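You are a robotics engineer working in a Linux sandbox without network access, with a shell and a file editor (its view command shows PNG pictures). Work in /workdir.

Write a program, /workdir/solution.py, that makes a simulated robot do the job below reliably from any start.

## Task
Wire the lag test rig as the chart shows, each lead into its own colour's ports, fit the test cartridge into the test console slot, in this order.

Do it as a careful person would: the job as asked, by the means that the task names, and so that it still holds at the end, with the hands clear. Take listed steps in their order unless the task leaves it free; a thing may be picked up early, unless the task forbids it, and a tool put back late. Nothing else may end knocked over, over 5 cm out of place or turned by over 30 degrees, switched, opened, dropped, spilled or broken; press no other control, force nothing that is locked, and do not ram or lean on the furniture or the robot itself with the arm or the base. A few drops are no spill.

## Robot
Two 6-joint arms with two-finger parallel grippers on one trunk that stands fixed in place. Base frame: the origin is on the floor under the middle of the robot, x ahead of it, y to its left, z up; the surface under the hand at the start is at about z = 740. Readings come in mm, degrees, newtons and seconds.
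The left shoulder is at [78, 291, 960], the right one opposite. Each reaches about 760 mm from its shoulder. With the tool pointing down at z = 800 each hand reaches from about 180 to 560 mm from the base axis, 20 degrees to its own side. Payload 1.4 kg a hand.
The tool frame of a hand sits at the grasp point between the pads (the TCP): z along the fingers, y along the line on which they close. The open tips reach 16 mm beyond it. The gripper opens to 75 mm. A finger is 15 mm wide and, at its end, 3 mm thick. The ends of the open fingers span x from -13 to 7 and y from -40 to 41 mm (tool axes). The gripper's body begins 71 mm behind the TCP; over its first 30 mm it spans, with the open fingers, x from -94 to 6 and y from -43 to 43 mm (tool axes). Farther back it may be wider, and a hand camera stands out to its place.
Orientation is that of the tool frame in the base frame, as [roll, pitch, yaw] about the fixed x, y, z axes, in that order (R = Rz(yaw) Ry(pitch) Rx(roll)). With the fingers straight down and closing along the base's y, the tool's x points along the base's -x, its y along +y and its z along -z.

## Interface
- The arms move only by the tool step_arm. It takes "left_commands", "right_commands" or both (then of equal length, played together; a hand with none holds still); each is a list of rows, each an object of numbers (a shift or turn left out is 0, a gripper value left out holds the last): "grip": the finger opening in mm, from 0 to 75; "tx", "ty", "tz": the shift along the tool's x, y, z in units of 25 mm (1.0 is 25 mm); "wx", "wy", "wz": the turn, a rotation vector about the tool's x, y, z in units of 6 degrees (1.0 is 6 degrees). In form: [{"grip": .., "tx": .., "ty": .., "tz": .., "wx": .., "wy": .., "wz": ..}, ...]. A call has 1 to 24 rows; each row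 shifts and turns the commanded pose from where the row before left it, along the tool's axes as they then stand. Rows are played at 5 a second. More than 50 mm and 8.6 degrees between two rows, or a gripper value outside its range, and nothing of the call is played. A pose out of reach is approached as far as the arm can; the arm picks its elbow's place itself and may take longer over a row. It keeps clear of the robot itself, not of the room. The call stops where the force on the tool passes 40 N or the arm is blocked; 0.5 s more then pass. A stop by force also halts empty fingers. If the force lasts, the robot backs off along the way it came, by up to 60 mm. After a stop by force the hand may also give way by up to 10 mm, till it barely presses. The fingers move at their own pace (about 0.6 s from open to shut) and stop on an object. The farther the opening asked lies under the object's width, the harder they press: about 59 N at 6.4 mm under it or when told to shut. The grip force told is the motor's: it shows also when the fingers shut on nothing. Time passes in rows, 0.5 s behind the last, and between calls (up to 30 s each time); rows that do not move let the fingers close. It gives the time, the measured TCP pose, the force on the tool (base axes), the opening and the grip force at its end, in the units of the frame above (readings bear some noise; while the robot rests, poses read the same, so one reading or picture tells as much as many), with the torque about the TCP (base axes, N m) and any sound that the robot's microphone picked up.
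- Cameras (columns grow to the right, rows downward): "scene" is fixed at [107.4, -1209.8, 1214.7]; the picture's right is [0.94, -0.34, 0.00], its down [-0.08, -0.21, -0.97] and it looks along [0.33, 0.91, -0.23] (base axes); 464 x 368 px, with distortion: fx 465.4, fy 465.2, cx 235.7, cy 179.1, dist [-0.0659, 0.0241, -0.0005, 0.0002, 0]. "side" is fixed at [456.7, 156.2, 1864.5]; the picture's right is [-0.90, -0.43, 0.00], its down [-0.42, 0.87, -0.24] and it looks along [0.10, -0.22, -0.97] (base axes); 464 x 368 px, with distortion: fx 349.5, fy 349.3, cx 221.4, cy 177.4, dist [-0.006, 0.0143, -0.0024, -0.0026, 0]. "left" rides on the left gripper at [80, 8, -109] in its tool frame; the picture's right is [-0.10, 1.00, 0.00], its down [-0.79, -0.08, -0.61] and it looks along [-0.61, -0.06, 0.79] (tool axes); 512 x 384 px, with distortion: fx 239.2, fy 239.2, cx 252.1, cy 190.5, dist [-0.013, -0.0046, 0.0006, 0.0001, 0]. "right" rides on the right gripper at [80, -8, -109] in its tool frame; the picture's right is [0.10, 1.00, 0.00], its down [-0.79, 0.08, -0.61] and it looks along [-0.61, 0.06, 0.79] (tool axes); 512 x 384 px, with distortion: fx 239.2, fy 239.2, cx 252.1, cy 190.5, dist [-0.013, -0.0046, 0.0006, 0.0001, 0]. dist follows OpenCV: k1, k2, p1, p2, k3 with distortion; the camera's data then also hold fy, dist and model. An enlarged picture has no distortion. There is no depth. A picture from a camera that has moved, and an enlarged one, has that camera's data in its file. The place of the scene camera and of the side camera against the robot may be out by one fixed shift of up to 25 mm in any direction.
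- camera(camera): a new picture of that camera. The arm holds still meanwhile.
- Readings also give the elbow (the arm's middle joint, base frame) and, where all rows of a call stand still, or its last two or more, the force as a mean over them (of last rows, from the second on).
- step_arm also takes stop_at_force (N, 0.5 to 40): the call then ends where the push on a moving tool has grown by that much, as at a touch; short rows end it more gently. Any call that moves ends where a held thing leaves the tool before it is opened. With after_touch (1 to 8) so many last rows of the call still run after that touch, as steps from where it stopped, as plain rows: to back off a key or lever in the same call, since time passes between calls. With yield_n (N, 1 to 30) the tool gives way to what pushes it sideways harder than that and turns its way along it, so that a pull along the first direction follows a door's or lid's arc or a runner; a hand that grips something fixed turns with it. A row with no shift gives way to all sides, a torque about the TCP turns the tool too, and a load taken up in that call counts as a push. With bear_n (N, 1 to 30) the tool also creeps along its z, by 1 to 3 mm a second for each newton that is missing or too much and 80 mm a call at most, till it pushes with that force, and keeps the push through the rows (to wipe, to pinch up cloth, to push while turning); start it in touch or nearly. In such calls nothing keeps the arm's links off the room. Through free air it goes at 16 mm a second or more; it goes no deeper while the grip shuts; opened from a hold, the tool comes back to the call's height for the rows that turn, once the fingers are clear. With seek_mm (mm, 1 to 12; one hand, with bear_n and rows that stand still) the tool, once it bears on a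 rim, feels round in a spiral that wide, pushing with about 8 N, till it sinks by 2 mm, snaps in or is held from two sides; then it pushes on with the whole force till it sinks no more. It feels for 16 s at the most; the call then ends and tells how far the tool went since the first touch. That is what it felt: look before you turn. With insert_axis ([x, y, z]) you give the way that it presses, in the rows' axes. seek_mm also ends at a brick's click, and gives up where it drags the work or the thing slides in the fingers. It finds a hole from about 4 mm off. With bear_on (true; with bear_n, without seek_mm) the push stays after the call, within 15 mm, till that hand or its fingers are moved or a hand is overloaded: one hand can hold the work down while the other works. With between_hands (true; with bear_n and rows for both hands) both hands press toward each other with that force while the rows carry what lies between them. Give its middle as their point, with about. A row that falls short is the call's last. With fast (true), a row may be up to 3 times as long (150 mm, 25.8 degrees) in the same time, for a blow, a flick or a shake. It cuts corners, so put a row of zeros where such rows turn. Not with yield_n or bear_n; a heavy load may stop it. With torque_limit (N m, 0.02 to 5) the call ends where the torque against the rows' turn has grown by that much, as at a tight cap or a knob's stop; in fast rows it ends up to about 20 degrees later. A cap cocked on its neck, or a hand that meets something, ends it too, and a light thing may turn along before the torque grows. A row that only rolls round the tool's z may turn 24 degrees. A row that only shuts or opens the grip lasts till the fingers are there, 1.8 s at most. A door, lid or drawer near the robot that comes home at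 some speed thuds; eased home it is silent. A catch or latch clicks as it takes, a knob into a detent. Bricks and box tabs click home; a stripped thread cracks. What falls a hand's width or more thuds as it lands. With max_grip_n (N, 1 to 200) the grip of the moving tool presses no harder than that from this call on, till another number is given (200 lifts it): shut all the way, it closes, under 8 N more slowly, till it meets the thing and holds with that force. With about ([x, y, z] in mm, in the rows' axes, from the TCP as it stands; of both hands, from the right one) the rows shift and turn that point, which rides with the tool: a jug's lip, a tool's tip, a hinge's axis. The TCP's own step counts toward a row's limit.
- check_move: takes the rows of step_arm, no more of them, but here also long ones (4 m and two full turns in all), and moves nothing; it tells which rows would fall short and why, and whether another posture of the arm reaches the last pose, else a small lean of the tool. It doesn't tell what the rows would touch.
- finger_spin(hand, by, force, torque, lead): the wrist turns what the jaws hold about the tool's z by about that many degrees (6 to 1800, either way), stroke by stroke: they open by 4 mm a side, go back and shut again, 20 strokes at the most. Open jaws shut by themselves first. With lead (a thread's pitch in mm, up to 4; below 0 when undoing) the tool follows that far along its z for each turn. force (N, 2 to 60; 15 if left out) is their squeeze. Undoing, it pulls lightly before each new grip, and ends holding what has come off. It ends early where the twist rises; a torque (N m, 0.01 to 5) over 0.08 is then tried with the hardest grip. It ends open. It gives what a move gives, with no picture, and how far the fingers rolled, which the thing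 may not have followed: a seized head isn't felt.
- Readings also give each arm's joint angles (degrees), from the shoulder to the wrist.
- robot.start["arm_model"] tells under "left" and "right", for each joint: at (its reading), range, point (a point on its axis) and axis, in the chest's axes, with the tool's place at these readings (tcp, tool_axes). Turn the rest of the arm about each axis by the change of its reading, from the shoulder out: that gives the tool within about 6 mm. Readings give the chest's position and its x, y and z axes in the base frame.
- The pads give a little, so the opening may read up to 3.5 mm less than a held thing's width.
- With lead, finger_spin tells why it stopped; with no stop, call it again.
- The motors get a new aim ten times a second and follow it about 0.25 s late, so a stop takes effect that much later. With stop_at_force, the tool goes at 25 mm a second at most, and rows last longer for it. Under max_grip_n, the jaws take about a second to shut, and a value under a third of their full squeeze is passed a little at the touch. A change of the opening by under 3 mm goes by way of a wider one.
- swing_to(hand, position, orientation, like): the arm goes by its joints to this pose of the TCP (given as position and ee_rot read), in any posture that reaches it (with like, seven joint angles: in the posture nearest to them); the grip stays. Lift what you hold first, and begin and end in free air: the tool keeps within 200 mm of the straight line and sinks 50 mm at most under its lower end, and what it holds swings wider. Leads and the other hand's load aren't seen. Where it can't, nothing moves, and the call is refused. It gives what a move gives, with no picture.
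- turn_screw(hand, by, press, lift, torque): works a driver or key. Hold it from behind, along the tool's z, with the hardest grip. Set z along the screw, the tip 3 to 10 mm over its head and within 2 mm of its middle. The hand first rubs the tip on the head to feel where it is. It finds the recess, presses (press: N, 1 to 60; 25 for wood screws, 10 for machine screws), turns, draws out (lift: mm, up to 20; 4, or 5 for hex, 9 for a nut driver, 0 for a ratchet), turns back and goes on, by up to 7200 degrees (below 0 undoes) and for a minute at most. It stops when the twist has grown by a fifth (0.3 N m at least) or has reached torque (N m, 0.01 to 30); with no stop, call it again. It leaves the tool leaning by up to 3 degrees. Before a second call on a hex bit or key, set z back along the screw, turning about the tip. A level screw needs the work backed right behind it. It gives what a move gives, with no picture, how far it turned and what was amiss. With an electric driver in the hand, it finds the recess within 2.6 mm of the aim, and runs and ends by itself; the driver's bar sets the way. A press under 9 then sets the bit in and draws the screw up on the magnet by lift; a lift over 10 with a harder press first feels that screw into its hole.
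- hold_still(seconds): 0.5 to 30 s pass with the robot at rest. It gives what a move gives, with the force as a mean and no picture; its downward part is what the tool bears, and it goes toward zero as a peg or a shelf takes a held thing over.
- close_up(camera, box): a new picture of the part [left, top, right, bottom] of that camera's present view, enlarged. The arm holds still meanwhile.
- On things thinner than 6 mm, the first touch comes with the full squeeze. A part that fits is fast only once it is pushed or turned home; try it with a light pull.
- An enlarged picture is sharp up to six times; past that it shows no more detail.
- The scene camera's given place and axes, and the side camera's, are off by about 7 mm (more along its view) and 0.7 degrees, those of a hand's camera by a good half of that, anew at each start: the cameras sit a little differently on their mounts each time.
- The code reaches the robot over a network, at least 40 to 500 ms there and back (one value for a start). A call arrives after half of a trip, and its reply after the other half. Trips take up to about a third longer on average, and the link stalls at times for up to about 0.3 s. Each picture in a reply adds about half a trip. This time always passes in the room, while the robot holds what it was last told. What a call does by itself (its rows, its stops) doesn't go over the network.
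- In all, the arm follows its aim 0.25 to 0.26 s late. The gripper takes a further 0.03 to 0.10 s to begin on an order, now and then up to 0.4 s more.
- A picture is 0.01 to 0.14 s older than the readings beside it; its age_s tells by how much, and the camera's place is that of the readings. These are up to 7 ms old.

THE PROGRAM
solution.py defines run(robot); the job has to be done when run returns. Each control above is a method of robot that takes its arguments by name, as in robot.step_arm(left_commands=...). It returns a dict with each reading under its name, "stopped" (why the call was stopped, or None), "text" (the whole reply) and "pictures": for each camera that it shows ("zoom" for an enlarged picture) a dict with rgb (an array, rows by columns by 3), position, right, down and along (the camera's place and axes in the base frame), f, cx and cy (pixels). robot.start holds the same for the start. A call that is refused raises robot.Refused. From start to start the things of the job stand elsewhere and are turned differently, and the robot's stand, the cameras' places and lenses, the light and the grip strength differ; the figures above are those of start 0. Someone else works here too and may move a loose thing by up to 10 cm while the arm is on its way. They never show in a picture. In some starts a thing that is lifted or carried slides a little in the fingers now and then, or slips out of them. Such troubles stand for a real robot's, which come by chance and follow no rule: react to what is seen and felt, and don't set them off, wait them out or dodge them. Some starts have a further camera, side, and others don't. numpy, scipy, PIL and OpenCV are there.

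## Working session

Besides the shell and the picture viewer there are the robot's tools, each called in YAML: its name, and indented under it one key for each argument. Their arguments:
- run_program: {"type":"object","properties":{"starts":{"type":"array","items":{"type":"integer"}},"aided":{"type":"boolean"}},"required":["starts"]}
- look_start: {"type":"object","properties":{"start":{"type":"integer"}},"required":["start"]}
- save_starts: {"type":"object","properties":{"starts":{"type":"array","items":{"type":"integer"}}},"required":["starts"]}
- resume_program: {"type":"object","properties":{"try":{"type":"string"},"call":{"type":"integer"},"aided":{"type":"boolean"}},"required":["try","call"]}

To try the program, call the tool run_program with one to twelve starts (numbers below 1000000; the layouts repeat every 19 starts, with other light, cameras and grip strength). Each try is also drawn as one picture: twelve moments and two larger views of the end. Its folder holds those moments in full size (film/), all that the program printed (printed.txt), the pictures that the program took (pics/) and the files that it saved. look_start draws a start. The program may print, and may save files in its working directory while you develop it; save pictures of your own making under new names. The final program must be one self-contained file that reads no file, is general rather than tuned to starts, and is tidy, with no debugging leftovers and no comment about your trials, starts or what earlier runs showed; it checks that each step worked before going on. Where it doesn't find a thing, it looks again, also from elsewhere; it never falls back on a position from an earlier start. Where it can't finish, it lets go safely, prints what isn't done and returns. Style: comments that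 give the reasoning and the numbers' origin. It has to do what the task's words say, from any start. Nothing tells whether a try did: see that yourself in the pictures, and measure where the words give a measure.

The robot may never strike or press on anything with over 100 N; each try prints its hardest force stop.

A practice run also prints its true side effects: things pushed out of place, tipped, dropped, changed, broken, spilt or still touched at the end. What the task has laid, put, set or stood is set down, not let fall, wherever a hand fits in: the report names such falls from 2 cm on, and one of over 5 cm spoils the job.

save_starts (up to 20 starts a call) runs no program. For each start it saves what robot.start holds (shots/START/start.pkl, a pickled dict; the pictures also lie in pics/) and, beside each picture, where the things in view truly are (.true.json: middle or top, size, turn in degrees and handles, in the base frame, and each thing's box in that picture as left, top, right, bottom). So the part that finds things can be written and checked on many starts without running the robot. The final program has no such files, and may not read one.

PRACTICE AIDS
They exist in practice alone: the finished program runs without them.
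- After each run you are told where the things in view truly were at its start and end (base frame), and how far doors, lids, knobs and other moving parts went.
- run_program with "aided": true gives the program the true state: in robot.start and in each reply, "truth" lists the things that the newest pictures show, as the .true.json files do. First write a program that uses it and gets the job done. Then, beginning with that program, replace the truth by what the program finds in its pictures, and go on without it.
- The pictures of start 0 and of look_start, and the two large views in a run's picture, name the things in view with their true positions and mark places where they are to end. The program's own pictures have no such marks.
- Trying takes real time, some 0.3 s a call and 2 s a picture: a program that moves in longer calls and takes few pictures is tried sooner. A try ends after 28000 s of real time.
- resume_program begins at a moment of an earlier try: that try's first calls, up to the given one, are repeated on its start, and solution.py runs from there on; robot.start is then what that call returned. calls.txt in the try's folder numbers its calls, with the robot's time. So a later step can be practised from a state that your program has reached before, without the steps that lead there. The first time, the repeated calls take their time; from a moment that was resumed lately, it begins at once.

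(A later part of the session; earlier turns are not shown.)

run_program:
  starts: [50008,50011,50014,50016,50020,50022,50025,50021,50023,50017,50024,50013]

```text
start 50008: the program ran to its end; ended at 961 s after 653 calls; force stops 0; side effects: none; picture: runs/040_start50008/film.png
truly, at the start (base frame, mm): yellow lead middle [377.0, 153.0, 743.0]; yellow plug middle [491.0, 167.0, 746.0], turned -95.0 degrees; yellow plug middle [487.0, 121.0, 746.0], turned -95.0 degrees; white lead middle [371.0, 224.0, 743.0]; white plug middle [483.0, 251.0, 746.0], turned -88.0 degrees; white plug middle [484.0, 205.0, 746.0], turned -88.0 degrees; green lead middle [341.0, -64.0, 743.0]; green plug middle [452.0, -37.0, 746.0], turned -88.0 degrees; green plug middle [453.0, -83.0, 746.0], turned -88.0 degrees; blue lead middle [329.0, 40.0, 743.0]; blue plug middle [443.0, 50.0, 746.0], turned -96.0 degrees; blue plug middle [437.0, 5.0, 746.0], turned -96.0 degrees; red lead middle [289.0, -178.0, 743.0]; red plug middle [397.0, -139.0, 746.0], turned -82.0 degrees; red plug middle [403.0, -185.0, 746.0], turned -82.0 degrees; black lead middle [360.0, -364.0, 743.0]
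truly, at the end (base frame, mm): yellow lead middle [441.0, 208.0, 757.0]; yellow plug middle [547.0, 288.0, 770.0], turned -90.0 degrees; yellow plug middle [548.0, 153.0, 770.0], turned -90.0 degrees; white lead middle [441.0, 191.0, 756.0]; white plug middle [547.0, 252.0, 769.0], turned -91.0 degrees; white plug middle [548.0, 119.0, 770.0], turned -90.0 degrees; green lead middle [441.0, -6.0, 757.0]; green plug middle [548.0, 69.0, 770.0], turned -89.0 degrees; green plug middle [548.0, -69.0, 770.0], turned -90.0 degrees; blue lead middle [442.0, -22.0, 755.0]; blue plug middle [548.0, 35.0, 770.0], turned -90.0 degrees; blue plug middle [548.0, -103.0, 770.0], turned -91.0 degrees; red lead middle [440.0, -66.0, 758.0]; red plug middle [548.0, 1.0, 770.0], turned -89.0 degrees; red plug middle [548.0, -137.0, 770.0], turned -91.0 degrees; black lead middle [439.0, -261.0, 756.0]
All leads are wired and the cartridge is fitted.

start 50011: the program ran to its end; ended at 1100 s after 638 calls; force stops 0; side effects: none; picture: runs/040_start50011/film.png
truly, at the start (base frame, mm): yellow lead middle [322.0, 145.0, 743.0]; yellow plug middle [418.0, 207.0, 746.0], turned -69.0 degrees; yellow plug middle [435.0, 164.0, 746.0], turned -69.0 degrees; white lead middle [349.0, 359.0, 743.0]; white plug middle [455.0, 316.0, 746.0], turned -124.0 degrees; white plug middle [429.0, 278.0, 746.0], turned -124.0 degrees; green lead middle [350.0, -4.0, 744.0]; green plug middle [461.0, 12.0, 746.0], turned -89.0 degrees; green plug middle [463.0, -32.0, 746.0], turned -94.0 degrees; blue lead middle [398.0, 37.0, 743.0]; blue plug middle [496.0, 97.0, 746.0], turned -70.0 degrees; blue plug middle [511.0, 52.0, 746.0], turned -71.0 degrees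; red lead middle [391.0, -86.0, 743.0]; red plug middle [503.0, -64.0, 746.0], turned -91.0 degrees; red plug middle [502.0, -110.0, 746.0], turned -91.0 degrees; black lead middle [386.0, -292.0, 743.0]
truly, at the end (base frame, mm): yellow lead middle [441.0, 260.0, 757.0]; yellow plug middle [548.0, 338.0, 770.0], turned -91.0 degrees; yellow plug middle [548.0, 203.0, 770.0], turned -89.0 degrees; white lead middle [442.0, 246.0, 756.0]; white plug middle [548.0, 302.0, 770.0], turned -90.0 degrees; white plug middle [548.0, 169.0, 770.0], turned -90.0 degrees; green lead middle [441.0, 39.0, 757.0]; green plug middle [548.0, 119.0, 770.0], turned -89.0 degrees; green plug middle [548.0, -19.0, 770.0], turned -89.0 degrees; blue lead middle [443.0, 19.0, 756.0]; blue plug middle [548.0, 85.0, 770.0], turned -90.0 degrees; blue plug middle [548.0, -53.0, 770.0], turned -91.0 degrees; red lead middle [440.0, -16.0, 757.0]; red plug middle [548.0, 51.0, 770.0], turned -89.0 degrees; red plug middle [547.0, -87.0, 769.0], turned -90.0 degrees; black lead middle [439.0, -210.0, 756.0]
All leads are wired and the cartridge is fitted.

start 50014: the program ran to its end; ended at 1100 s after 670 calls; force stops 0; side effects: none; picture: runs/040_start50014/film.png
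truly, at the start (base frame, mm): yellow lead middle [351.0, 206.0, 744.0]; yellow plug middle [463.0, 223.0, 746.0], turned -92.0 degrees; yellow plug middle [463.0, 179.0, 746.0], turned -93.0 degrees; white lead middle [359.0, 258.0, 744.0]; white plug middle [468.0, 305.0, 746.0], turned -73.0 degrees; white plug middle [466.0, 266.0, 746.0], turned -70.0 degrees; green lead middle [321.0, 39.0, 743.0]; green plug middle [434.0, 25.0, 746.0], turned -109.0 degrees; green plug middle [420.0, -19.0, 746.0], turned -109.0 degrees; blue lead middle [406.0, 110.0, 743.0]; blue plug middle [518.0, 134.0, 746.0], turned -90.0 degrees; blue plug middle [518.0, 88.0, 746.0], turned -90.0 degrees; red lead middle [276.0, -112.0, 743.0]; red plug middle [387.0, -82.0, 746.0], turned -86.0 degrees; red plug middle [390.0, -127.0, 746.0], turned -86.0 degrees; black lead middle [293.0, -331.0, 743.0]
truly, at the end (base frame, mm): yellow lead middle [444.0, 259.0, 758.0]; yellow plug middle [548.0, 338.0, 770.0], turned -90.0 degrees; yellow plug middle [548.0, 203.0, 770.0], turned -90.0 degrees; white lead middle [440.0, 238.0, 759.0]; white plug middle [548.0, 169.0, 770.0], turned 90.0 degrees; white plug middle [548.0, 302.0, 769.0], turned 90.0 degrees; green lead middle [441.0, 44.0, 757.0]; green plug middle [548.0, 119.0, 770.0], turned -89.0 degrees; green plug middle [548.0, -19.0, 770.0], turned -90.0 degrees; blue lead middle [442.0, 29.0, 755.0]; blue plug middle [548.0, 85.0, 770.0], turned -90.0 degrees; blue plug middle [547.0, -53.0, 770.0], turned -91.0 degrees; red lead middle [440.0, -16.0, 757.0]; red plug middle [547.0, 51.0, 770.0], turned -90.0 degrees; red plug middle [548.0, -87.0, 770.0], turned -90.0 degrees; black lead middle [439.0, -210.0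, 756.0]
All leads are wired and the cartridge is fitted.

start 50016: the program ran to its end; ended at 1442 s after 768 calls; force stops 0; side effects: none; picture: runs/040_start50016/film.png
truly, at the start (base frame, mm): yellow lead middle [370.0, 193.0, 743.0]; yellow plug middle [481.0, 219.0, 746.0], turned -88.0 degrees; yellow plug middle [482.0, 173.0, 746.0], turned -88.0 degrees; white lead middle [339.0, 310.0, 743.0]; white plug middle [447.0, 355.0, 746.0], turned -91.0 degrees; white plug middle [446.0, 309.0, 746.0], turned -91.0 degrees; green lead middle [330.0, 32.0, 743.0]; green plug middle [443.0, 19.0, 746.0], turned -108.0 degrees; green plug middle [429.0, -25.0, 746.0], turned -108.0 degrees; blue lead middle [384.0, 120.0, 743.0]; blue plug middle [497.0, 135.0, 746.0], turned -94.0 degrees; blue plug middle [494.0, 89.0, 746.0], turned -94.0 degrees; red lead middle [393.0, -138.0, 743.0]; red plug middle [479.0, -68.0, 746.0], turned -69.0 degrees; red plug middle [511.0, -116.0, 746.0], turned -66.0 degrees; black lead middle [399.0, -250.0, 743.0]
truly, at the end (base frame, mm): yellow lead middle [442.0, 257.0, 755.0]; yellow plug middle [548.0, 338.0, 770.0], turned -90.0 degrees; yellow plug middle [548.0, 203.0, 770.0], turned -90.0 degrees; white lead middle [441.0, 241.0, 756.0]; white plug middle [548.0, 302.0, 769.0], turned -90.0 degrees; white plug middle [548.0, 169.0, 770.0], turned -90.0 degrees; green lead middle [441.0, 43.0, 757.0]; green plug middle [547.0, 119.0, 770.0], turned -89.0 degrees; green plug middle [548.0, -19.0, 770.0], turned -90.0 degrees; blue lead middle [442.0, 28.0, 755.0]; blue plug middle [548.0, 85.0, 770.0], turned -90.0 degrees; blue plug middle [548.0, -53.0, 770.0], turned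 -91.0 degrees; red lead middle [440.0, -17.0, 757.0]; red plug middle [547.0, 51.0, 770.0], turned -89.0 degrees; red plug middle [548.0, -87.0, 769.0], turned -90.0 degrees; black lead middle [440.0, -215.0, 760.0]
next_plug: right arm: stopped in row 1 (right hand): the held thing left the tool; the commanded pose is now the measured one
next_plug: the fingers have shut beside the white lead, or on more than it
next_plug: the fingers have shut beside the red lead, or on more than it
fit: left arm: stopped in row 4 (left hand): the arm was blocked (hand on something outside); the commanded pose is now the measured one
fit: the cartridge does not show in the slot
fit: the cartridge is not to be seen
fit: the cartridge is not to be seen
fit: the cartridge is not to be seen
fit: the cartridge is not to be seen
Not done: the cartridge in its slot

start 50020: the program ran to its end; ended at 1104 s after 734 calls; force stops 0; side effects: none; picture: runs/040_start50020/film.png
truly, at the start (base frame, mm): yellow lead middle [268.0, 214.0, 743.0]; yellow plug middle [377.0, 250.0, 746.0], turned -83.0 degrees; yellow plug middle [382.0, 205.0, 746.0], turned -83.0 degrees; white lead middle [259.0, 296.0, 743.0]; white plug middle [362.0, 347.0, 746.0], turned -75.0 degrees; white plug middle [373.0, 302.0, 746.0], turned -75.0 degrees; green lead middle [268.0, 95.0, 743.0]; green plug middle [381.0, 79.0, 746.0], turned -110.0 degrees; green plug middle [365.0, 35.0, 746.0], turned -110.0 degrees; blue lead middle [348.0, 143.0, 743.0]; blue plug middle [462.0, 140.0, 746.0], turned -103.0 degrees; blue plug middle [452.0, 95.0, 746.0], turned -103.0 degrees; red lead middle [284.0, -9.0, 743.0]; red plug middle [397.0, -28.0, 746.0], turned -111.0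 degrees; red plug middle [380.0, -71.0, 746.0], turned -111.0 degrees; black lead middle [357.0, -341.0, 743.0]
truly, at the end (base frame, mm): yellow lead middle [390.0, 324.0, 757.0]; yellow plug middle [497.0, 388.0, 770.0], turned -89.0 degrees; yellow plug middle [498.0, 253.0, 770.0], turned -90.0 degrees; white lead middle [390.0, 282.0, 754.0]; white plug middle [497.0, 352.0, 770.0], turned -91.0 degrees; white plug middle [498.0, 219.0, 770.0], turned -90.0 degrees; green lead middle [391.0, 89.0, 757.0]; green plug middle [498.0, 169.0, 770.0], turned -89.0 degrees; green plug middle [498.0, 31.0, 770.0], turned -90.0 degrees; blue lead middle [391.0, 72.0, 756.0]; blue plug middle [498.0, 135.0, 770.0], turned -89.0 degrees; blue plug middle [498.0, -3.0, 770.0], turned -91.0 degrees; red lead middle [391.0, 34.0, 758.0]; red plug middle [498.0, 101.0, 770.0], turned -89.0 degrees; red plug middle [498.0, -37.0, 770.0], turned -90.0 degrees; black lead middle [389.0, -154.0, 757.0]
next_plug: no loose white plug is to be seen
next_plug: the fingers have shut beside the white lead, or on more than it
All leads are wired and the cartridge is fitted.

start 50022: the program ran to its end; ended at 1579 s after 788 calls; force stops 0; side effects: none; picture: runs/040_start50022/film.png
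truly, at the start (base frame, mm): yellow lead middle [326.0, 186.0, 743.0]; yellow plug middle [440.0, 195.0, 746.0], turned -97.0 degrees; yellow plug middle [434.0, 149.0, 746.0], turned -97.0 degrees; white lead middle [404.0, 306.0, 743.0]; white plug middle [507.0, 355.0, 746.0], turned -76.0 degrees; white plug middle [518.0, 310.0, 746.0], turned -76.0 degrees; green lead middle [320.0, 7.0, 743.0]; green plug middle [429.0, -3.0, 746.0], turned -105.0 degrees; green plug middle [430.0, -26.0, 746.0], turned -99.0 degrees; blue lead middle [378.0, 66.0, 743.0]; blue plug middle [489.0, 100.0, 746.0], turned -84.0 degrees; blue plug middle [491.0, 55.0, 746.0], turned -87.0 degrees; red lead middle [281.0, -121.0, 743.0]; red plug middle [385.0, -75.0, 746.0], turned -76.0 degrees; red plug middle [396.0, -120.0, 746.0], turned -77.0 degrees; black lead middle [404.0, -324.0, 743.0]
truly, at the end (base frame, mm): yellow lead middle [442.0, 264.0, 757.0]; yellow plug middle [548.0, 338.0, 770.0], turned -90.0 degrees; yellow plug middle [548.0, 203.0, 770.0], turned -89.0 degrees; white lead middle [441.0, 246.0, 755.0]; white plug middle [548.0, 302.0, 770.0], turned -90.0 degrees; white plug middle [548.0, 169.0, 770.0], turned -90.0 degrees; green lead middle [445.0, 40.0, 754.0]; green plug middle [548.0, 119.0, 770.0], turned -90.0 degrees; green plug middle [548.0, -19.0, 770.0], turned -90.0 degrees; blue lead middle [441.0, 20.0, 754.0]; blue plug middle [548.0, 85.0, 770.0], turned -89.0 degrees; blue plug middle [548.0, -53.0, 770.0], turned -90.0 degrees; red lead middle [441.0, -17.0, 758.0]; red plug middle [548.0, 51.0, 770.0], turned -90.0 degrees; red plug middle [548.0, -87.0, 770.0], turned -90.0 degrees; black lead middle [439.0, -206.0,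 754.0]
All leads are wired and the cartridge is fitted.

start 50025: the program ran to its end; ended at 1142 s after 683 calls; force stops 0; side effects: none; picture: runs/040_start50025/film.png
truly, at the start (base frame, mm): yellow lead middle [272.0, 215.0, 743.0]; yellow plug middle [387.0, 215.0, 746.0], turned -102.0 degrees; yellow plug middle [377.0, 170.0, 746.0], turned -102.0 degrees; white lead middle [306.0, 324.0, 743.0]; white plug middle [418.0, 301.0, 746.0], turned -113.0 degrees; white plug middle [400.0, 259.0, 746.0], turned -113.0 degrees; green lead middle [332.0, -66.0, 743.0]; green plug middle [416.0, 12.0, 746.0], turned -58.0 degrees; green plug middle [440.0, -28.0, 746.0], turned -60.0 degrees; blue lead middle [273.0, 41.0, 743.0]; blue plug middle [364.0, 109.0, 746.0], turned -65.0 degrees; blue plug middle [384.0, 68.0, 746.0], turned -65.0 degrees; red lead middle [278.0, -122.0, 744.0]; red plug middle [369.0, -53.0, 746.0], turned -60.0 degrees; red plug middle [388.0, -93.0, 746.0], turned -65.0 degrees; black lead middle [329.0, -196.0, 747.0]
truly, at the end (base frame, mm): yellow lead middle [391.0, 264.0, 757.0]; yellow plug middle [498.0, 338.0, 770.0], turned -89.0 degrees; yellow plug middle [498.0, 203.0, 770.0], turned -89.0 degrees; white lead middle [392.0, 247.0, 755.0]; white plug middle [497.0, 302.0, 770.0], turned -90.0 degrees; white plug middle [498.0, 169.0, 770.0], turned -90.0 degrees; green lead middle [392.0, 37.0, 755.0]; green plug middle [497.0, 119.0, 770.0], turned -89.0 degrees; green plug middle [498.0, -19.0, 770.0], turned -90.0 degrees; blue lead middle [391.0, 23.0, 758.0]; blue plug middle [498.0, 85.0, 770.0], turned -90.0 degrees; blue plug middle [498.0, -53.0, 770.0], turned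 -90.0 degrees; red lead middle [393.0, -32.0, 755.0]; red plug middle [498.0, 51.0, 770.0], turned -89.0 degrees; red plug middle [497.0, -87.0, 770.0], turned -90.0 degrees; black lead middle [396.0, -203.0, 766.0]
next_plug: right arm: stopped in row 7 (right hand): the held thing left the tool; the commanded pose is now the measured one
All leads are wired and the cartridge is fitted.

start 50021: the program ran to its end; ended at 982 s after 589 calls; force stops 0; side effects: none; picture: runs/040_start50021/film.png
truly, at the start (base frame, mm): yellow lead middle [378.0, 179.0, 745.0]; yellow plug middle [466.0, 258.0, 746.0], turned -60.0 degrees; yellow plug middle [490.0, 202.0, 746.0], turned -63.0 degrees; white lead middle [327.0, 363.0, 743.0]; white plug middle [441.0, 353.0, 746.0], turned -107.0 degrees; white plug middle [428.0, 309.0, 746.0], turned -107.0 degrees; green lead middle [348.0, 22.0, 743.0]; green plug middle [455.0, 63.0, 746.0], turned -80.0 degrees; green plug middle [462.0, 18.0, 746.0], turned -80.0 degrees; blue lead middle [403.0, 188.0, 745.0]; blue plug middle [514.0, 165.0, 747.0], turned 88.0 degrees; blue plug middle [466.0, 106.0, 746.0], turned 27.0 degrees; red lead middle [364.0, -105.0, 748.0]; red plug middle [454.0, -35.0, 746.0], turned -67.0 degrees; red plug middle [472.0, -77.0, 746.0], turned -67.0 degrees; black lead middle [372.0, -327.0, 743.0]
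truly, at the end (base frame, mm): yellow lead middle [441.0, 309.0, 758.0]; yellow plug middle [548.0, 388.0, 770.0], turned -90.0 degrees; yellow plug middle [547.0, 253.0, 770.0], turned -90.0 degrees; white lead middle [441.0, 292.0, 756.0]; white plug middle [547.0, 352.0, 770.0], turned -91.0 degrees; white plug middle [548.0, 219.0, 770.0], turned -91.0 degrees; green lead middle [441.0, 94.0, 755.0]; green plug middle [548.0, 169.0, 770.0], turned -89.0 degrees; green plug middle [548.0, 31.0, 770.0], turned -89.0 degrees; blue lead middle [451.0, 89.0, 762.0]; blue plug middle [548.0, 135.0, 770.0], turned -92.0 degrees; blue plug middle [548.0, -3.0, 770.0], turned 90.0 degrees; red lead middle [441.0, 26.0, 763.0]; red plug middle [548.0, 101.0, 770.0], turned -89.0 degrees; red plug middle [548.0, -37.0, 770.0], turned -89.0 degrees; black lead middle [441.0, -169.0, 755.0]
All leads are wired and the cartridge is fitted.

start 50023: the program ran to its end; ended at 987 s after 624 calls; force stops 0; side effects: none; picture: runs/040_start50023/film.png
truly, at the start (base frame, mm): yellow lead middle [364.0, 214.0, 743.0]; yellow plug middle [473.0, 250.0, 746.0], turned -83.0 degrees; yellow plug middle [478.0, 204.0, 746.0], turned -83.0 degrees; white lead middle [385.0, 340.0, 743.0]; white plug middle [498.0, 355.0, 746.0], turned -94.0 degrees; white plug middle [495.0, 309.0, 746.0], turned -94.0 degrees; green lead middle [315.0, 45.0, 744.0]; green plug middle [421.0, 89.0, 746.0], turned -85.0 degrees; green plug middle [431.0, 33.0, 746.0], turned -80.0 degrees; blue lead middle [373.0, 145.0, 743.0]; blue plug middle [484.0, 172.0, 746.0], turned -88.0 degrees; blue plug middle [485.0, 126.0, 746.0], turned -88.0 degrees; red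 lead middle [395.0, 79.0, 743.0]; red plug middle [511.0, 79.0, 746.0], turned -104.0 degrees; red plug middle [498.0, 35.0, 746.0], turned -97.0 degrees; black lead middle [242.0, -293.0, 742.0]
truly, at the end (base frame, mm): yellow lead middle [442.0, 308.0, 758.0]; yellow plug middle [548.0, 388.0, 770.0], turned -90.0 degrees; yellow plug middle [548.0, 253.0, 770.0], turned -90.0 degrees; white lead middle [441.0, 291.0, 756.0]; white plug middle [548.0, 352.0, 770.0], turned -91.0 degrees; white plug middle [548.0, 219.0, 770.0], turned -90.0 degrees; green lead middle [442.0, 87.0, 755.0]; green plug middle [547.0, 169.0, 769.0], turned -89.0 degrees; green plug middle [548.0, 31.0, 770.0], turned -90.0 degrees; blue lead middle [441.0, 73.0, 757.0]; blue plug middle [548.0, 135.0, 770.0], turned -90.0 degrees; blue plug middle [548.0, -3.0, 770.0], turned -91.0 degrees; red lead middle [440.0, 33.0, 756.0]; red plug middle [547.0, 101.0, 770.0], turned -90.0 degrees; red plug middle [548.0, -37.0, 770.0], turned -90.0 degrees; black lead middle [439.0, -154.0, 757.0]
All leads are wired and the cartridge is fitted.

start 50017: the program ran to its end; ended at 1052 s after 709 calls; force stops 0; side effects: none; picture: runs/040_start50017/film.png
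truly, at the start (base frame, mm): yellow lead middle [347.0, 239.0, 743.0]; yellow plug middle [456.0, 204.0, 746.0], turned -120.0 degrees; yellow plug middle [433.0, 164.0, 746.0], turned -120.0 degrees; white lead middle [395.0, 294.0, 743.0]; white plug middle [509.0, 299.0, 746.0], turned -99.0 degrees; white plug middle [502.0, 253.0, 746.0], turned -99.0 degrees; green lead middle [325.0, -26.0, 744.0]; green plug middle [429.0, 28.0, 746.0], turned -71.0 degrees; green plug middle [435.0, -15.0, 746.0], turned -75.0 degrees; blue lead middle [393.0, 135.0, 743.0]; blue plug middle [507.0, 136.0, 746.0], turned -101.0 degrees; blue plug middle [498.0, 91.0, 746.0], turned -101.0 degrees; red lead middle [388.0, -63.0, 743.0]; red plug middle [503.0, -59.0, 746.0], turned -95.0 degrees; red plug middle [495.0, -104.0, 746.0], turned -101.0 degrees; black lead middle [302.0, -328.0, 743.0]
truly, at the end (base frame, mm): yellow lead middle [441.0, 259.0, 757.0]; yellow plug middle [547.0, 338.0, 770.0], turned -90.0 degrees; yellow plug middle [548.0, 203.0, 770.0], turned -90.0 degrees; white lead middle [441.0, 242.0, 756.0]; white plug middle [548.0, 302.0, 769.0], turned -90.0 degrees; white plug middle [547.0, 169.0, 770.0], turned -90.0 degrees; green lead middle [453.0, 44.0, 759.0]; green plug middle [548.0, -19.0, 770.0], turned -91.0 degrees; green plug middle [548.0, 119.0, 770.0], turned -90.0 degrees; blue lead middle [441.0, 19.0, 756.0]; blue plug middle [548.0, 85.0, 770.0], turned -90.0 degrees; blue plug middle [548.0, -53.0, 770.0], turned -90.0 degrees; red lead middle [441.0, -12.0, 754.0]; red plug middle [548.0, 51.0, 770.0], turned -90.0 degrees; red plug middle [547.0, -87.0, 770.0], turned -90.0 degrees; black lead middle [440.0, -217.0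, 757.0]
next_plug: left arm: stopped in row 6 (left hand): the arm was blocked; the commanded pose is now the measured one
All leads are wired and the cartridge is fitted.

start 50024: the program ran to its end; ended at 1116 s after 637 calls; force stops 0; side effects: none; picture: runs/040_start50024/film.png
truly, at the start (base frame, mm): yellow lead middle [341.0, 240.0, 743.0]; yellow plug middle [450.0, 276.0, 746.0], turned -83.0 degrees; yellow plug middle [455.0, 230.0, 746.0], turned -83.0 degrees; white lead middle [307.0, 316.0, 743.0]; white plug middle [414.0, 356.0, 746.0], turned -81.0 degrees; white plug middle [421.0, 310.0, 746.0], turned -81.0 degrees; green lead middle [256.0, 15.0, 743.0]; green plug middle [358.0, 67.0, 746.0], turned -74.0 degrees; green plug middle [371.0, 20.0, 746.0], turned -76.0 degrees; blue lead middle [330.0, 167.0, 743.0]; blue plug middle [443.0, 183.0, 746.0], turned -93.0 degrees; blue plug middle [441.0, 137.0, 746.0], turned -93.0 degrees; red lead middle [346.0, 71.0, 743.0]; red plug middle [459.0, 55.0, 746.0], turned -110.0 degrees; red plug middle [444.0, 12.0, 746.0], turned -110.0 degrees; black lead middle [281.0, -234.0, 743.0]
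truly, at the end (base frame, mm): yellow lead middle [392.0, 309.0, 757.0]; yellow plug middle [498.0, 388.0, 770.0], turned -90.0 degrees; yellow plug middle [498.0, 253.0, 770.0], turned -90.0 degrees; white lead middle [391.0, 292.0, 756.0]; white plug middle [498.0, 352.0, 770.0], turned -90.0 degrees; white plug middle [498.0, 219.0, 770.0], turned -90.0 degrees; green lead middle [392.0, 90.0, 758.0]; green plug middle [498.0, 169.0, 770.0], turned -89.0 degrees; green plug middle [498.0, 31.0, 770.0], turned -90.0 degrees; blue lead middle [415.0, 80.0, 791.0]; blue plug middle [498.0, 135.0, 770.0], turned -91.0 degrees; blue plug middle [498.0, -3.0, 770.0], turned -90.0 degrees; red lead middle [391.0, 33.0, 756.0]; red plug middle [498.0, 101.0, 770.0], turned -90.0 degrees; red plug middle [498.0, -37.0, 770.0], turned -90.0 degrees; black lead middle [390.0, -166.0, 758.0]
All leads are wired and the cartridge is fitted.

start 50013: the program ran to its end; ended at 1126 s after 728 calls; force stops 0; side effects: none; picture: runs/040_start50013/film.png
truly, at the start (base frame, mm): yellow lead middle [334.0, 267.0, 743.0]; yellow plug middle [448.0, 274.0, 746.0], turned -98.0 degrees; yellow plug middle [441.0, 228.0, 746.0], turned -98.0 degrees; white lead middle [371.0, 330.0, 745.0]; white plug middle [440.0, 425.0, 746.0], turned -65.0 degrees; white plug middle [459.0, 383.0, 746.0], turned -65.0 degrees; green lead middle [331.0, 36.0, 744.0]; green plug middle [430.0, 83.0, 746.0], turned -79.0 degrees; green plug middle [448.0, 45.0, 746.0], turned -77.0 degrees; blue lead middle [324.0, 176.0, 743.0]; blue plug middle [439.0, 172.0, 746.0], turned -104.0 degrees; blue plug middle [428.0, 127.0, 746.0], turned -104.0 degrees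; red lead middle [350.0, 22.0, 745.0]; red plug middle [460.0, -10.0, 746.0], turned -115.0 degrees; red plug middle [442.0, -46.0, 746.0], turned -118.0 degrees; black lead middle [350.0, -284.0, 743.0]
truly, at the end (base frame, mm): yellow lead middle [392.0, 306.0, 757.0]; yellow plug middle [497.0, 388.0, 770.0], turned -89.0 degrees; yellow plug middle [498.0, 253.0, 770.0], turned -89.0 degrees; white lead middle [391.0, 288.0, 754.0]; white plug middle [497.0, 352.0, 770.0], turned -91.0 degrees; white plug middle [498.0, 219.0, 770.0], turned -91.0 degrees; green lead middle [392.0, 105.0, 757.0]; green plug middle [498.0, 169.0, 770.0], turned -90.0 degrees; green plug middle [498.0, 31.0, 770.0], turned -91.0 degrees; blue lead middle [392.0, 54.0, 756.0]; blue plug middle [498.0, 135.0, 770.0], turned -89.0 degrees; blue plug middle [498.0, -3.0, 770.0], turned -90.0 degrees; red lead middle [393.0, 33.0, 756.0]; red plug middle [498.0, 101.0, 770.0], turned -89.0 degrees; red plug middle [498.0, -37.0, 770.0], turned -90.0 degrees; black lead middle [390.0, -171.0, 755.0]
next_plug: the fingers have shut beside the green lead, or on more than it
All leads are wired and the cartridge is fitted.
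```

```bash
cd /workdir; cat dev/pf.py; tail -95 runs/040_start50016/calls.txt | cut -c1-200
```

```text
"""pf.py cols scale RUN_start:a-b ... (from pics/)"""
import sys,cv2,numpy as np,glob,os
cols,sc=int(sys.argv[1]),float(sys.argv[2]);ims=[]
for a in sys.argv[3:]:
    d,ns=a.split(':');lo,hi=map(int,ns.split('-'))
    fs=sorted(glob.glob(f'/workdir/runs/{d.replace("_","_start")}/pics/*.png'),key=lambda f:int(os.path.basename(f).split('_')[0]))
    for f in fs:
        n=int(os.path.basename(f).split('_')[0])
        if lo<=n<=hi:
            im=cv2.resize((255*(cv2.imread(f)/255)**.75).astype(np.uint8),(int(512*sc),int(384*sc)),interpolation=cv2.INTER_AREA)
            cv2.putText(im,f'{d[4:]}:{n}',(3,14),0,.5,(0,255,255));ims.append(im)
ims+=[ims[0]*0]*(-len(ims)%cols)
cv2.imwrite('/workdir/tmp/a.png',np.vstack([np.hstack(ims[i:i+cols]) for i in range(0,len(ims),cols)]))
674 1229.1 s close_up
675 1231.0 s step_arm
676 1232.5 s step_arm
677 1233.9 s step_arm
678 1235.4 s step_arm
679 1236.8 s step_arm
680 1238.3 s step_arm
681 1241.6 s step_arm
682 1246.6 s step_arm
683 1247.0 s close_up
684 1250.1 s step_arm
685 1252.6 s step_arm
686 1254.2 s step_arm
687 1255.9 s step_arm
688 1257.5 s step_arm
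689 1259.6 s step_arm
690 1260.9 s step_arm
691 1262.5 s step_arm
692 1265.8 s step_arm
693 1269.3 s step_arm
694 1271.4 s step_arm
695 1273.5 s step_arm
696 1276.9 s step_arm
697 1277.3 s close_up
698 1278.8 s step_arm
699 1280.5 s step_arm
700 1283.5 s step_arm
701 1285.2 s step_arm
702 1285.5 s close_up
703 1290.2 s step_arm
704 1290.5 s close_up
705 1295.2 s step_arm
706 1295.6 s close_up
707 1299.5 s step_arm
708 1299.9 s close_up
709 1305.2 s step_arm
710 1305.5 s close_up
711 1311.2 s step_arm
712 1311.5 s close_up
713 1316.8 s step_arm
714 1317.2 s close_up
715 1318.6 s step_arm
716 1320.3 s step_arm
717 1323.0 s step_arm
718 1324.7 s step_arm
719 1325.0 s close_up
720 1329.6 s step_arm
721 1330.0 s close_up
722 1334.8 s step_arm
723 1335.2 s close_up
724 1339.2 s step_arm
725 1339.5 s close_up
726 1344.9 s step_arm
727 1345.2 s close_up
728 1350.9 s step_arm
729 1351.3 s close_up
730 1356.3 s step_arm
731 1356.7 s close_up
732 1358.1 s step_arm
733 1359.8 s step_arm
734 1362.5 s step_arm
735 1364.2 s step_arm
736 1364.6 s close_up
737 1369.2 s step_arm
738 1369.6 s close_up
739 1374.3 s step_arm
740 1374.7 s close_up
741 1378.6 s step_arm
742 1378.9 s close_up
743 1384.4 s step_arm
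744 1384.8 s close_up
745 1390.4 s step_arm
746 1390.8 s close_up
747 1396.0 s step_arm
748 1396.4 s close_up
749 1397.8 s step_arm
750 1399.5 s step_arm
751 1402.2 s step_arm
752 1403.9 s step_arm
753 1404.2 s close_up
754 1408.9 s step_arm
755 1409.2 s close_up
756 1413.9 s step_arm
757 1414.3 s close_up
758 1418.2 s step_arm
759 1418.5 s close_up
760 1423.8 s step_arm
761 1424.1 s close_up
762 1429.8 s step_arm
763 1430.1 s close_up
764 1435.4 s step_arm
765 1435.8 s close_up
766 1437.2 s step_arm
767 1438.9 s step_arm
768 1441.8 s step_arm
```

View /workdir/runs/040_start50016/film.png

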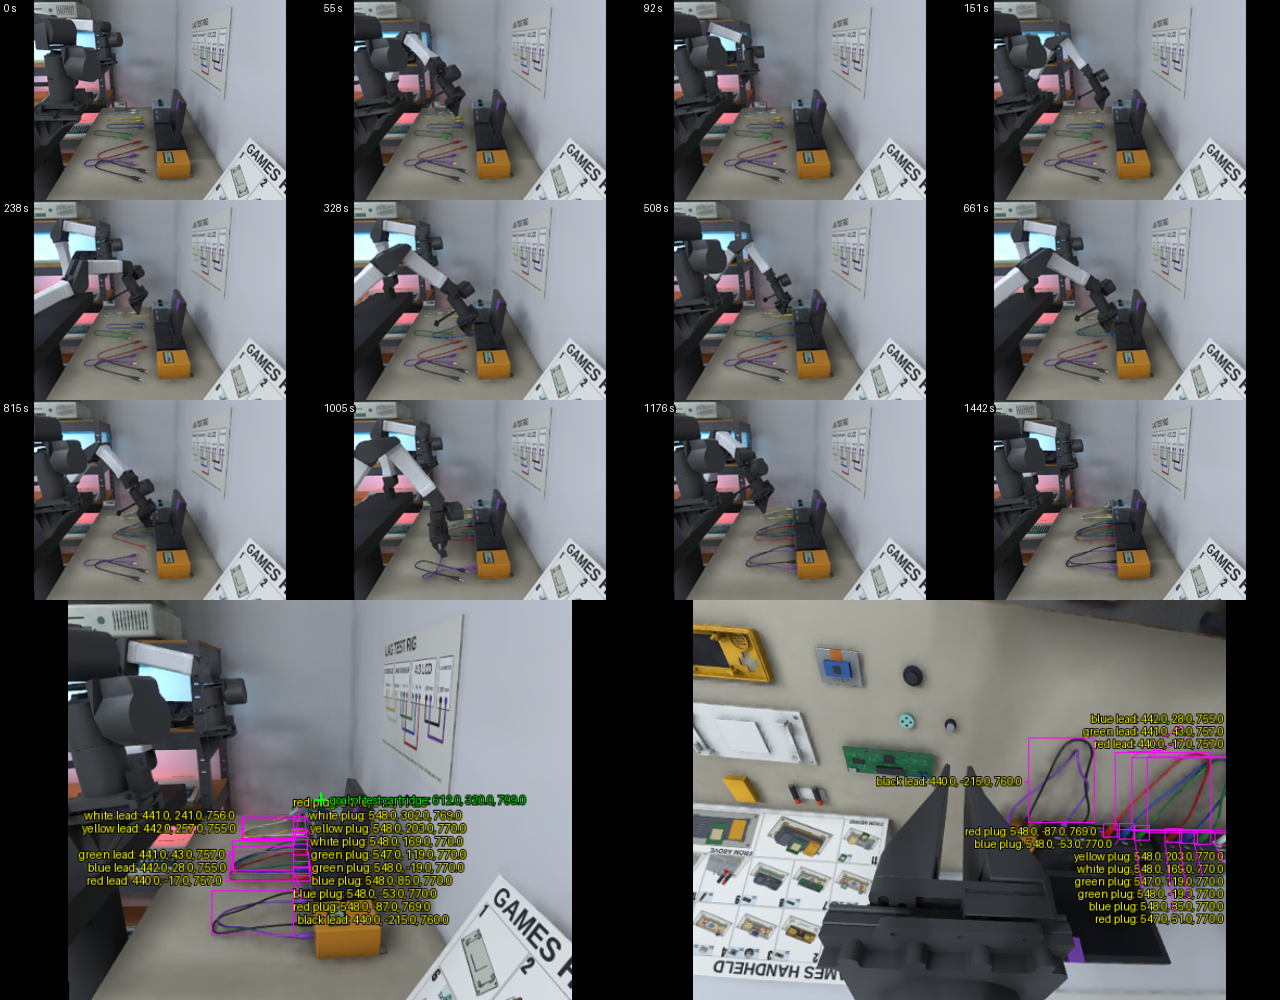

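```bash
cd /workdir; python3 dev/pf.py 3 1 040_50016:655-704; sed -n 655,700p runs/040_start50016/calls.txt | tr '\n' ';'
```

```text
655 1194.5 s step_arm;656 1194.9 s close_up;657 1197.9 s step_arm;658 1199.2 s step_arm;659 1200.5 s step_arm;660 1202.0 s step_arm;661 1204.1 s step_arm;662 1204.5 s close_up;663 1209.9 s step_arm;664 1213.3 s step_arm;665 1213.7 s close_up;666 1215.4 s step_arm;667 1216.7 s step_arm;668 1218.1 s step_arm;669 1219.5 s step_arm;670 1220.7 s step_arm;671 1222.0 s step_arm;672 1224.3 s step_arm;673 1228.8 s step_arm;674 1229.1 s close_up;675 1231.0 s step_arm;676 1232.5 s step_arm;677 1233.9 s step_arm;678 1235.4 s step_arm;679 1236.8 s step_arm;680 1238.3 s step_arm;681 1241.6 s step_arm;682 1246.6 s step_arm;683 1247.0 s close_up;684 1250.1 s step_arm;685 1252.6 s step_arm;686 1254.2 s step_arm;687 1255.9 s step_arm;688 1257.5 s step_arm;689 1259.6 s step_arm;690 1260.9 s step_arm;691 1262.5 s step_arm;692 1265.8 s step_arm;693 1269.3 s step_arm;694 1271.4 s step_arm;695 1273.5 s step_arm;696 1276.9 s step_arm;697 1277.3 s close_up;698 1278.8 s step_arm;699 1280.5 s step_arm;700 1283.5 s step_arm;
```

View /workdir/tmp/a.png

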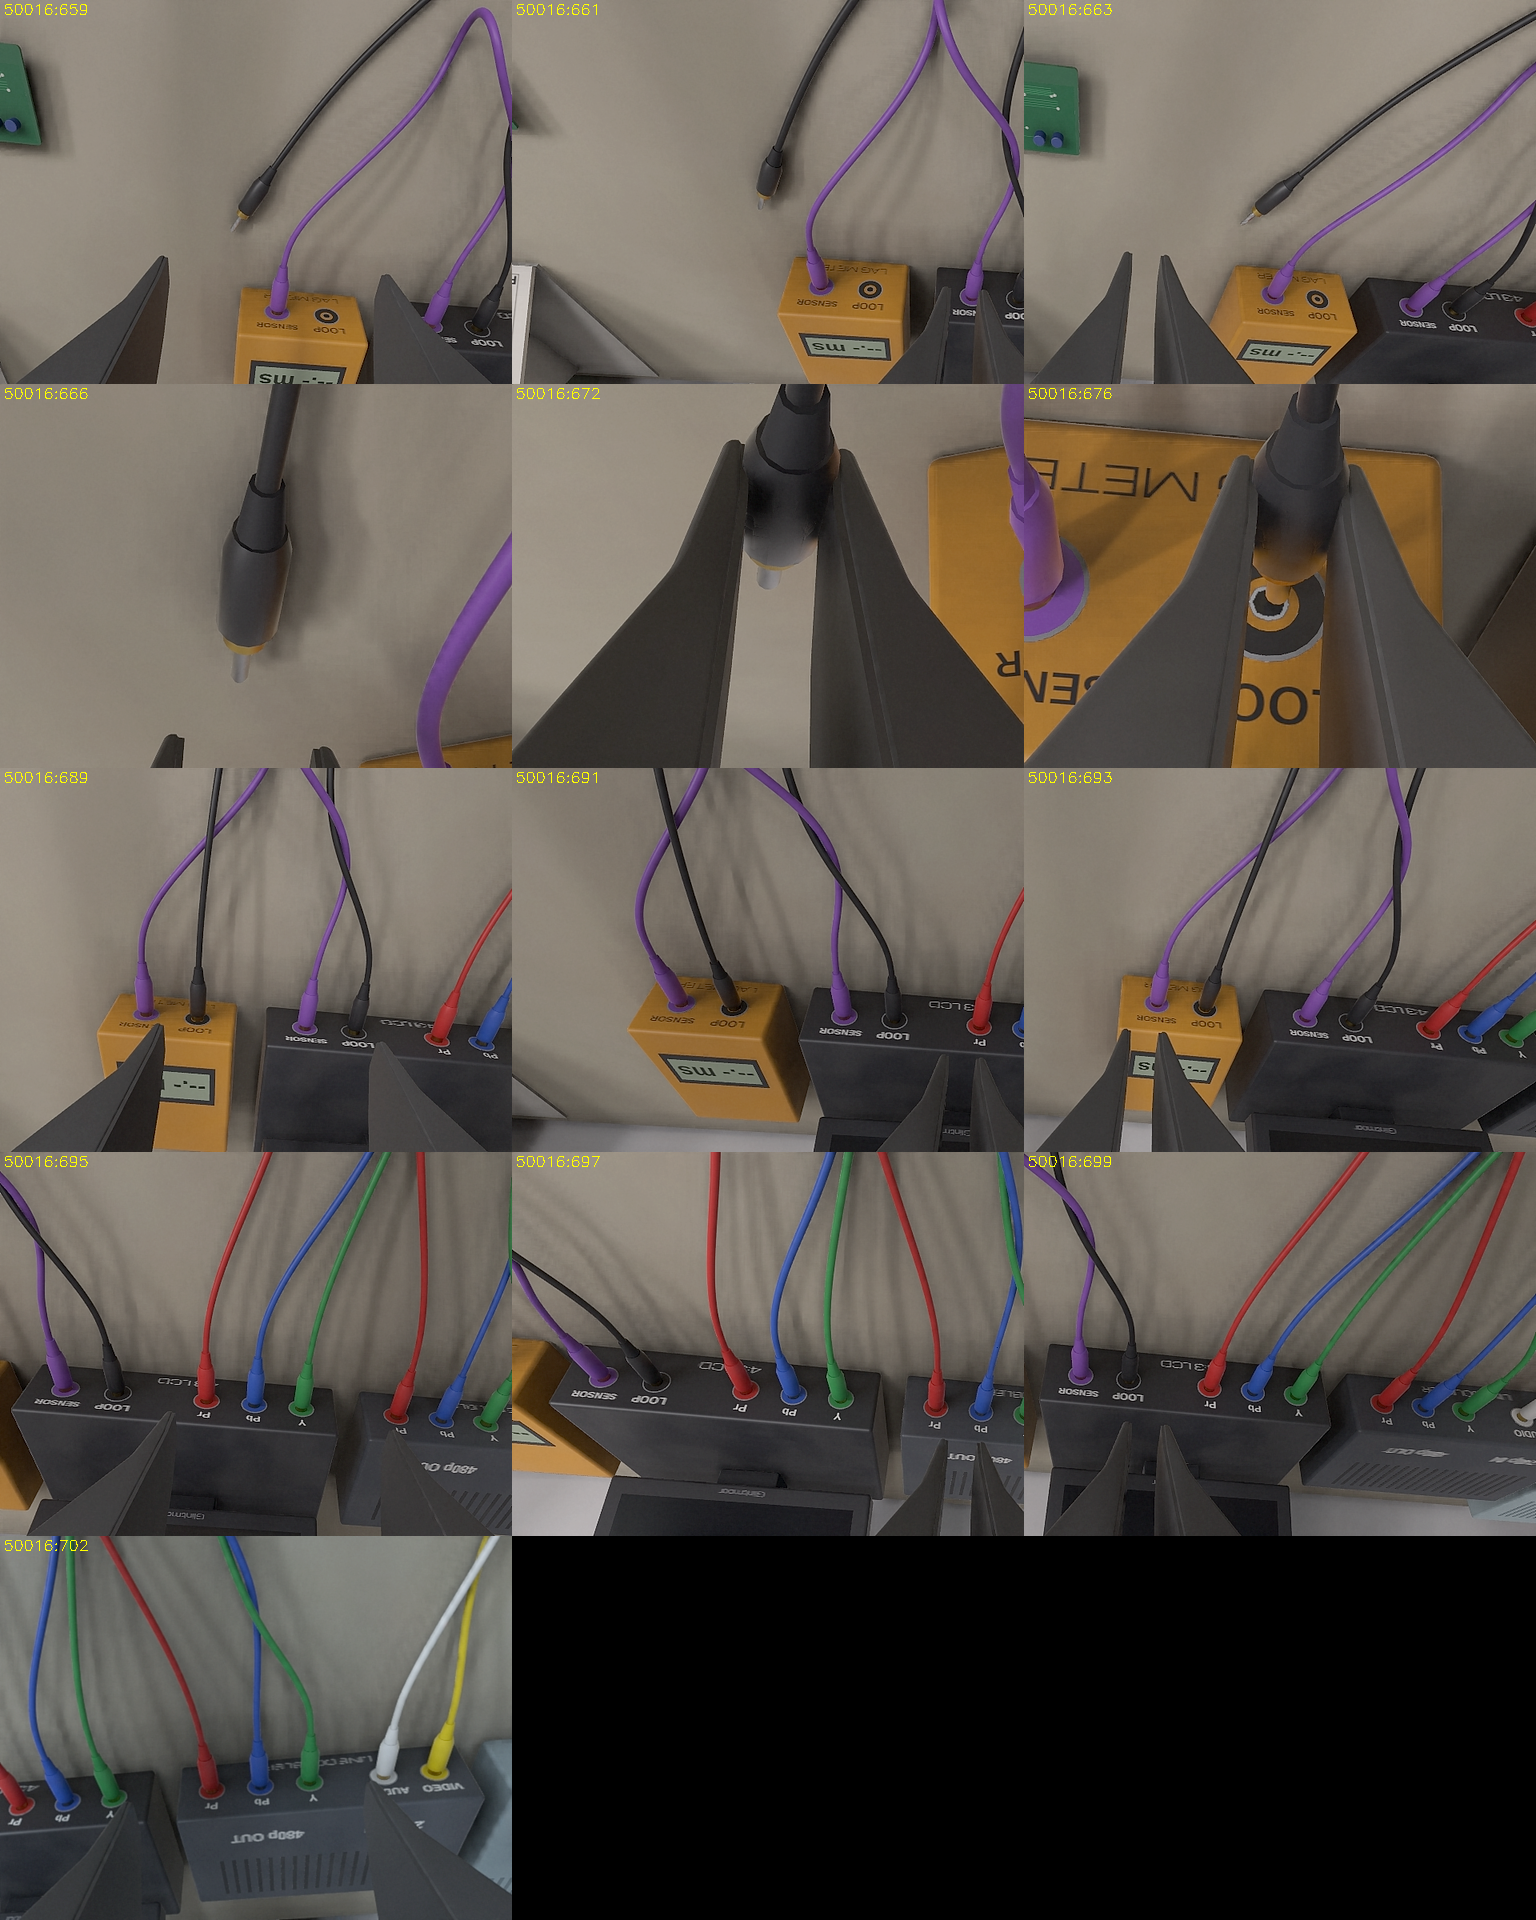

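```bash
cd /workdir; ls runs/040_start50016/pics/*.png | sed 's/.*\///' | sort -n | awk -F_ '$1>710{printf "%s ",$1}'; python3 dev/pf.py 3 1 040_50016:713-768; head -5 runs/040_start50016/calls.txt; ls runs/040_start50016
```

```text
711 713 716 722 725 734 744 758 763 765 767 769 772 774 776 781 783 785 787 789 791 793 798 800 803 805 807 809 811 816 818 820 822 824 826 828 1 2.2 s step_arm
2 5.8 s step_arm
3 6.1 s camera
4 9.7 s step_arm
5 10.0 s camera
calls.txt
film
film.png
pics
printed.txt
solution.py
```

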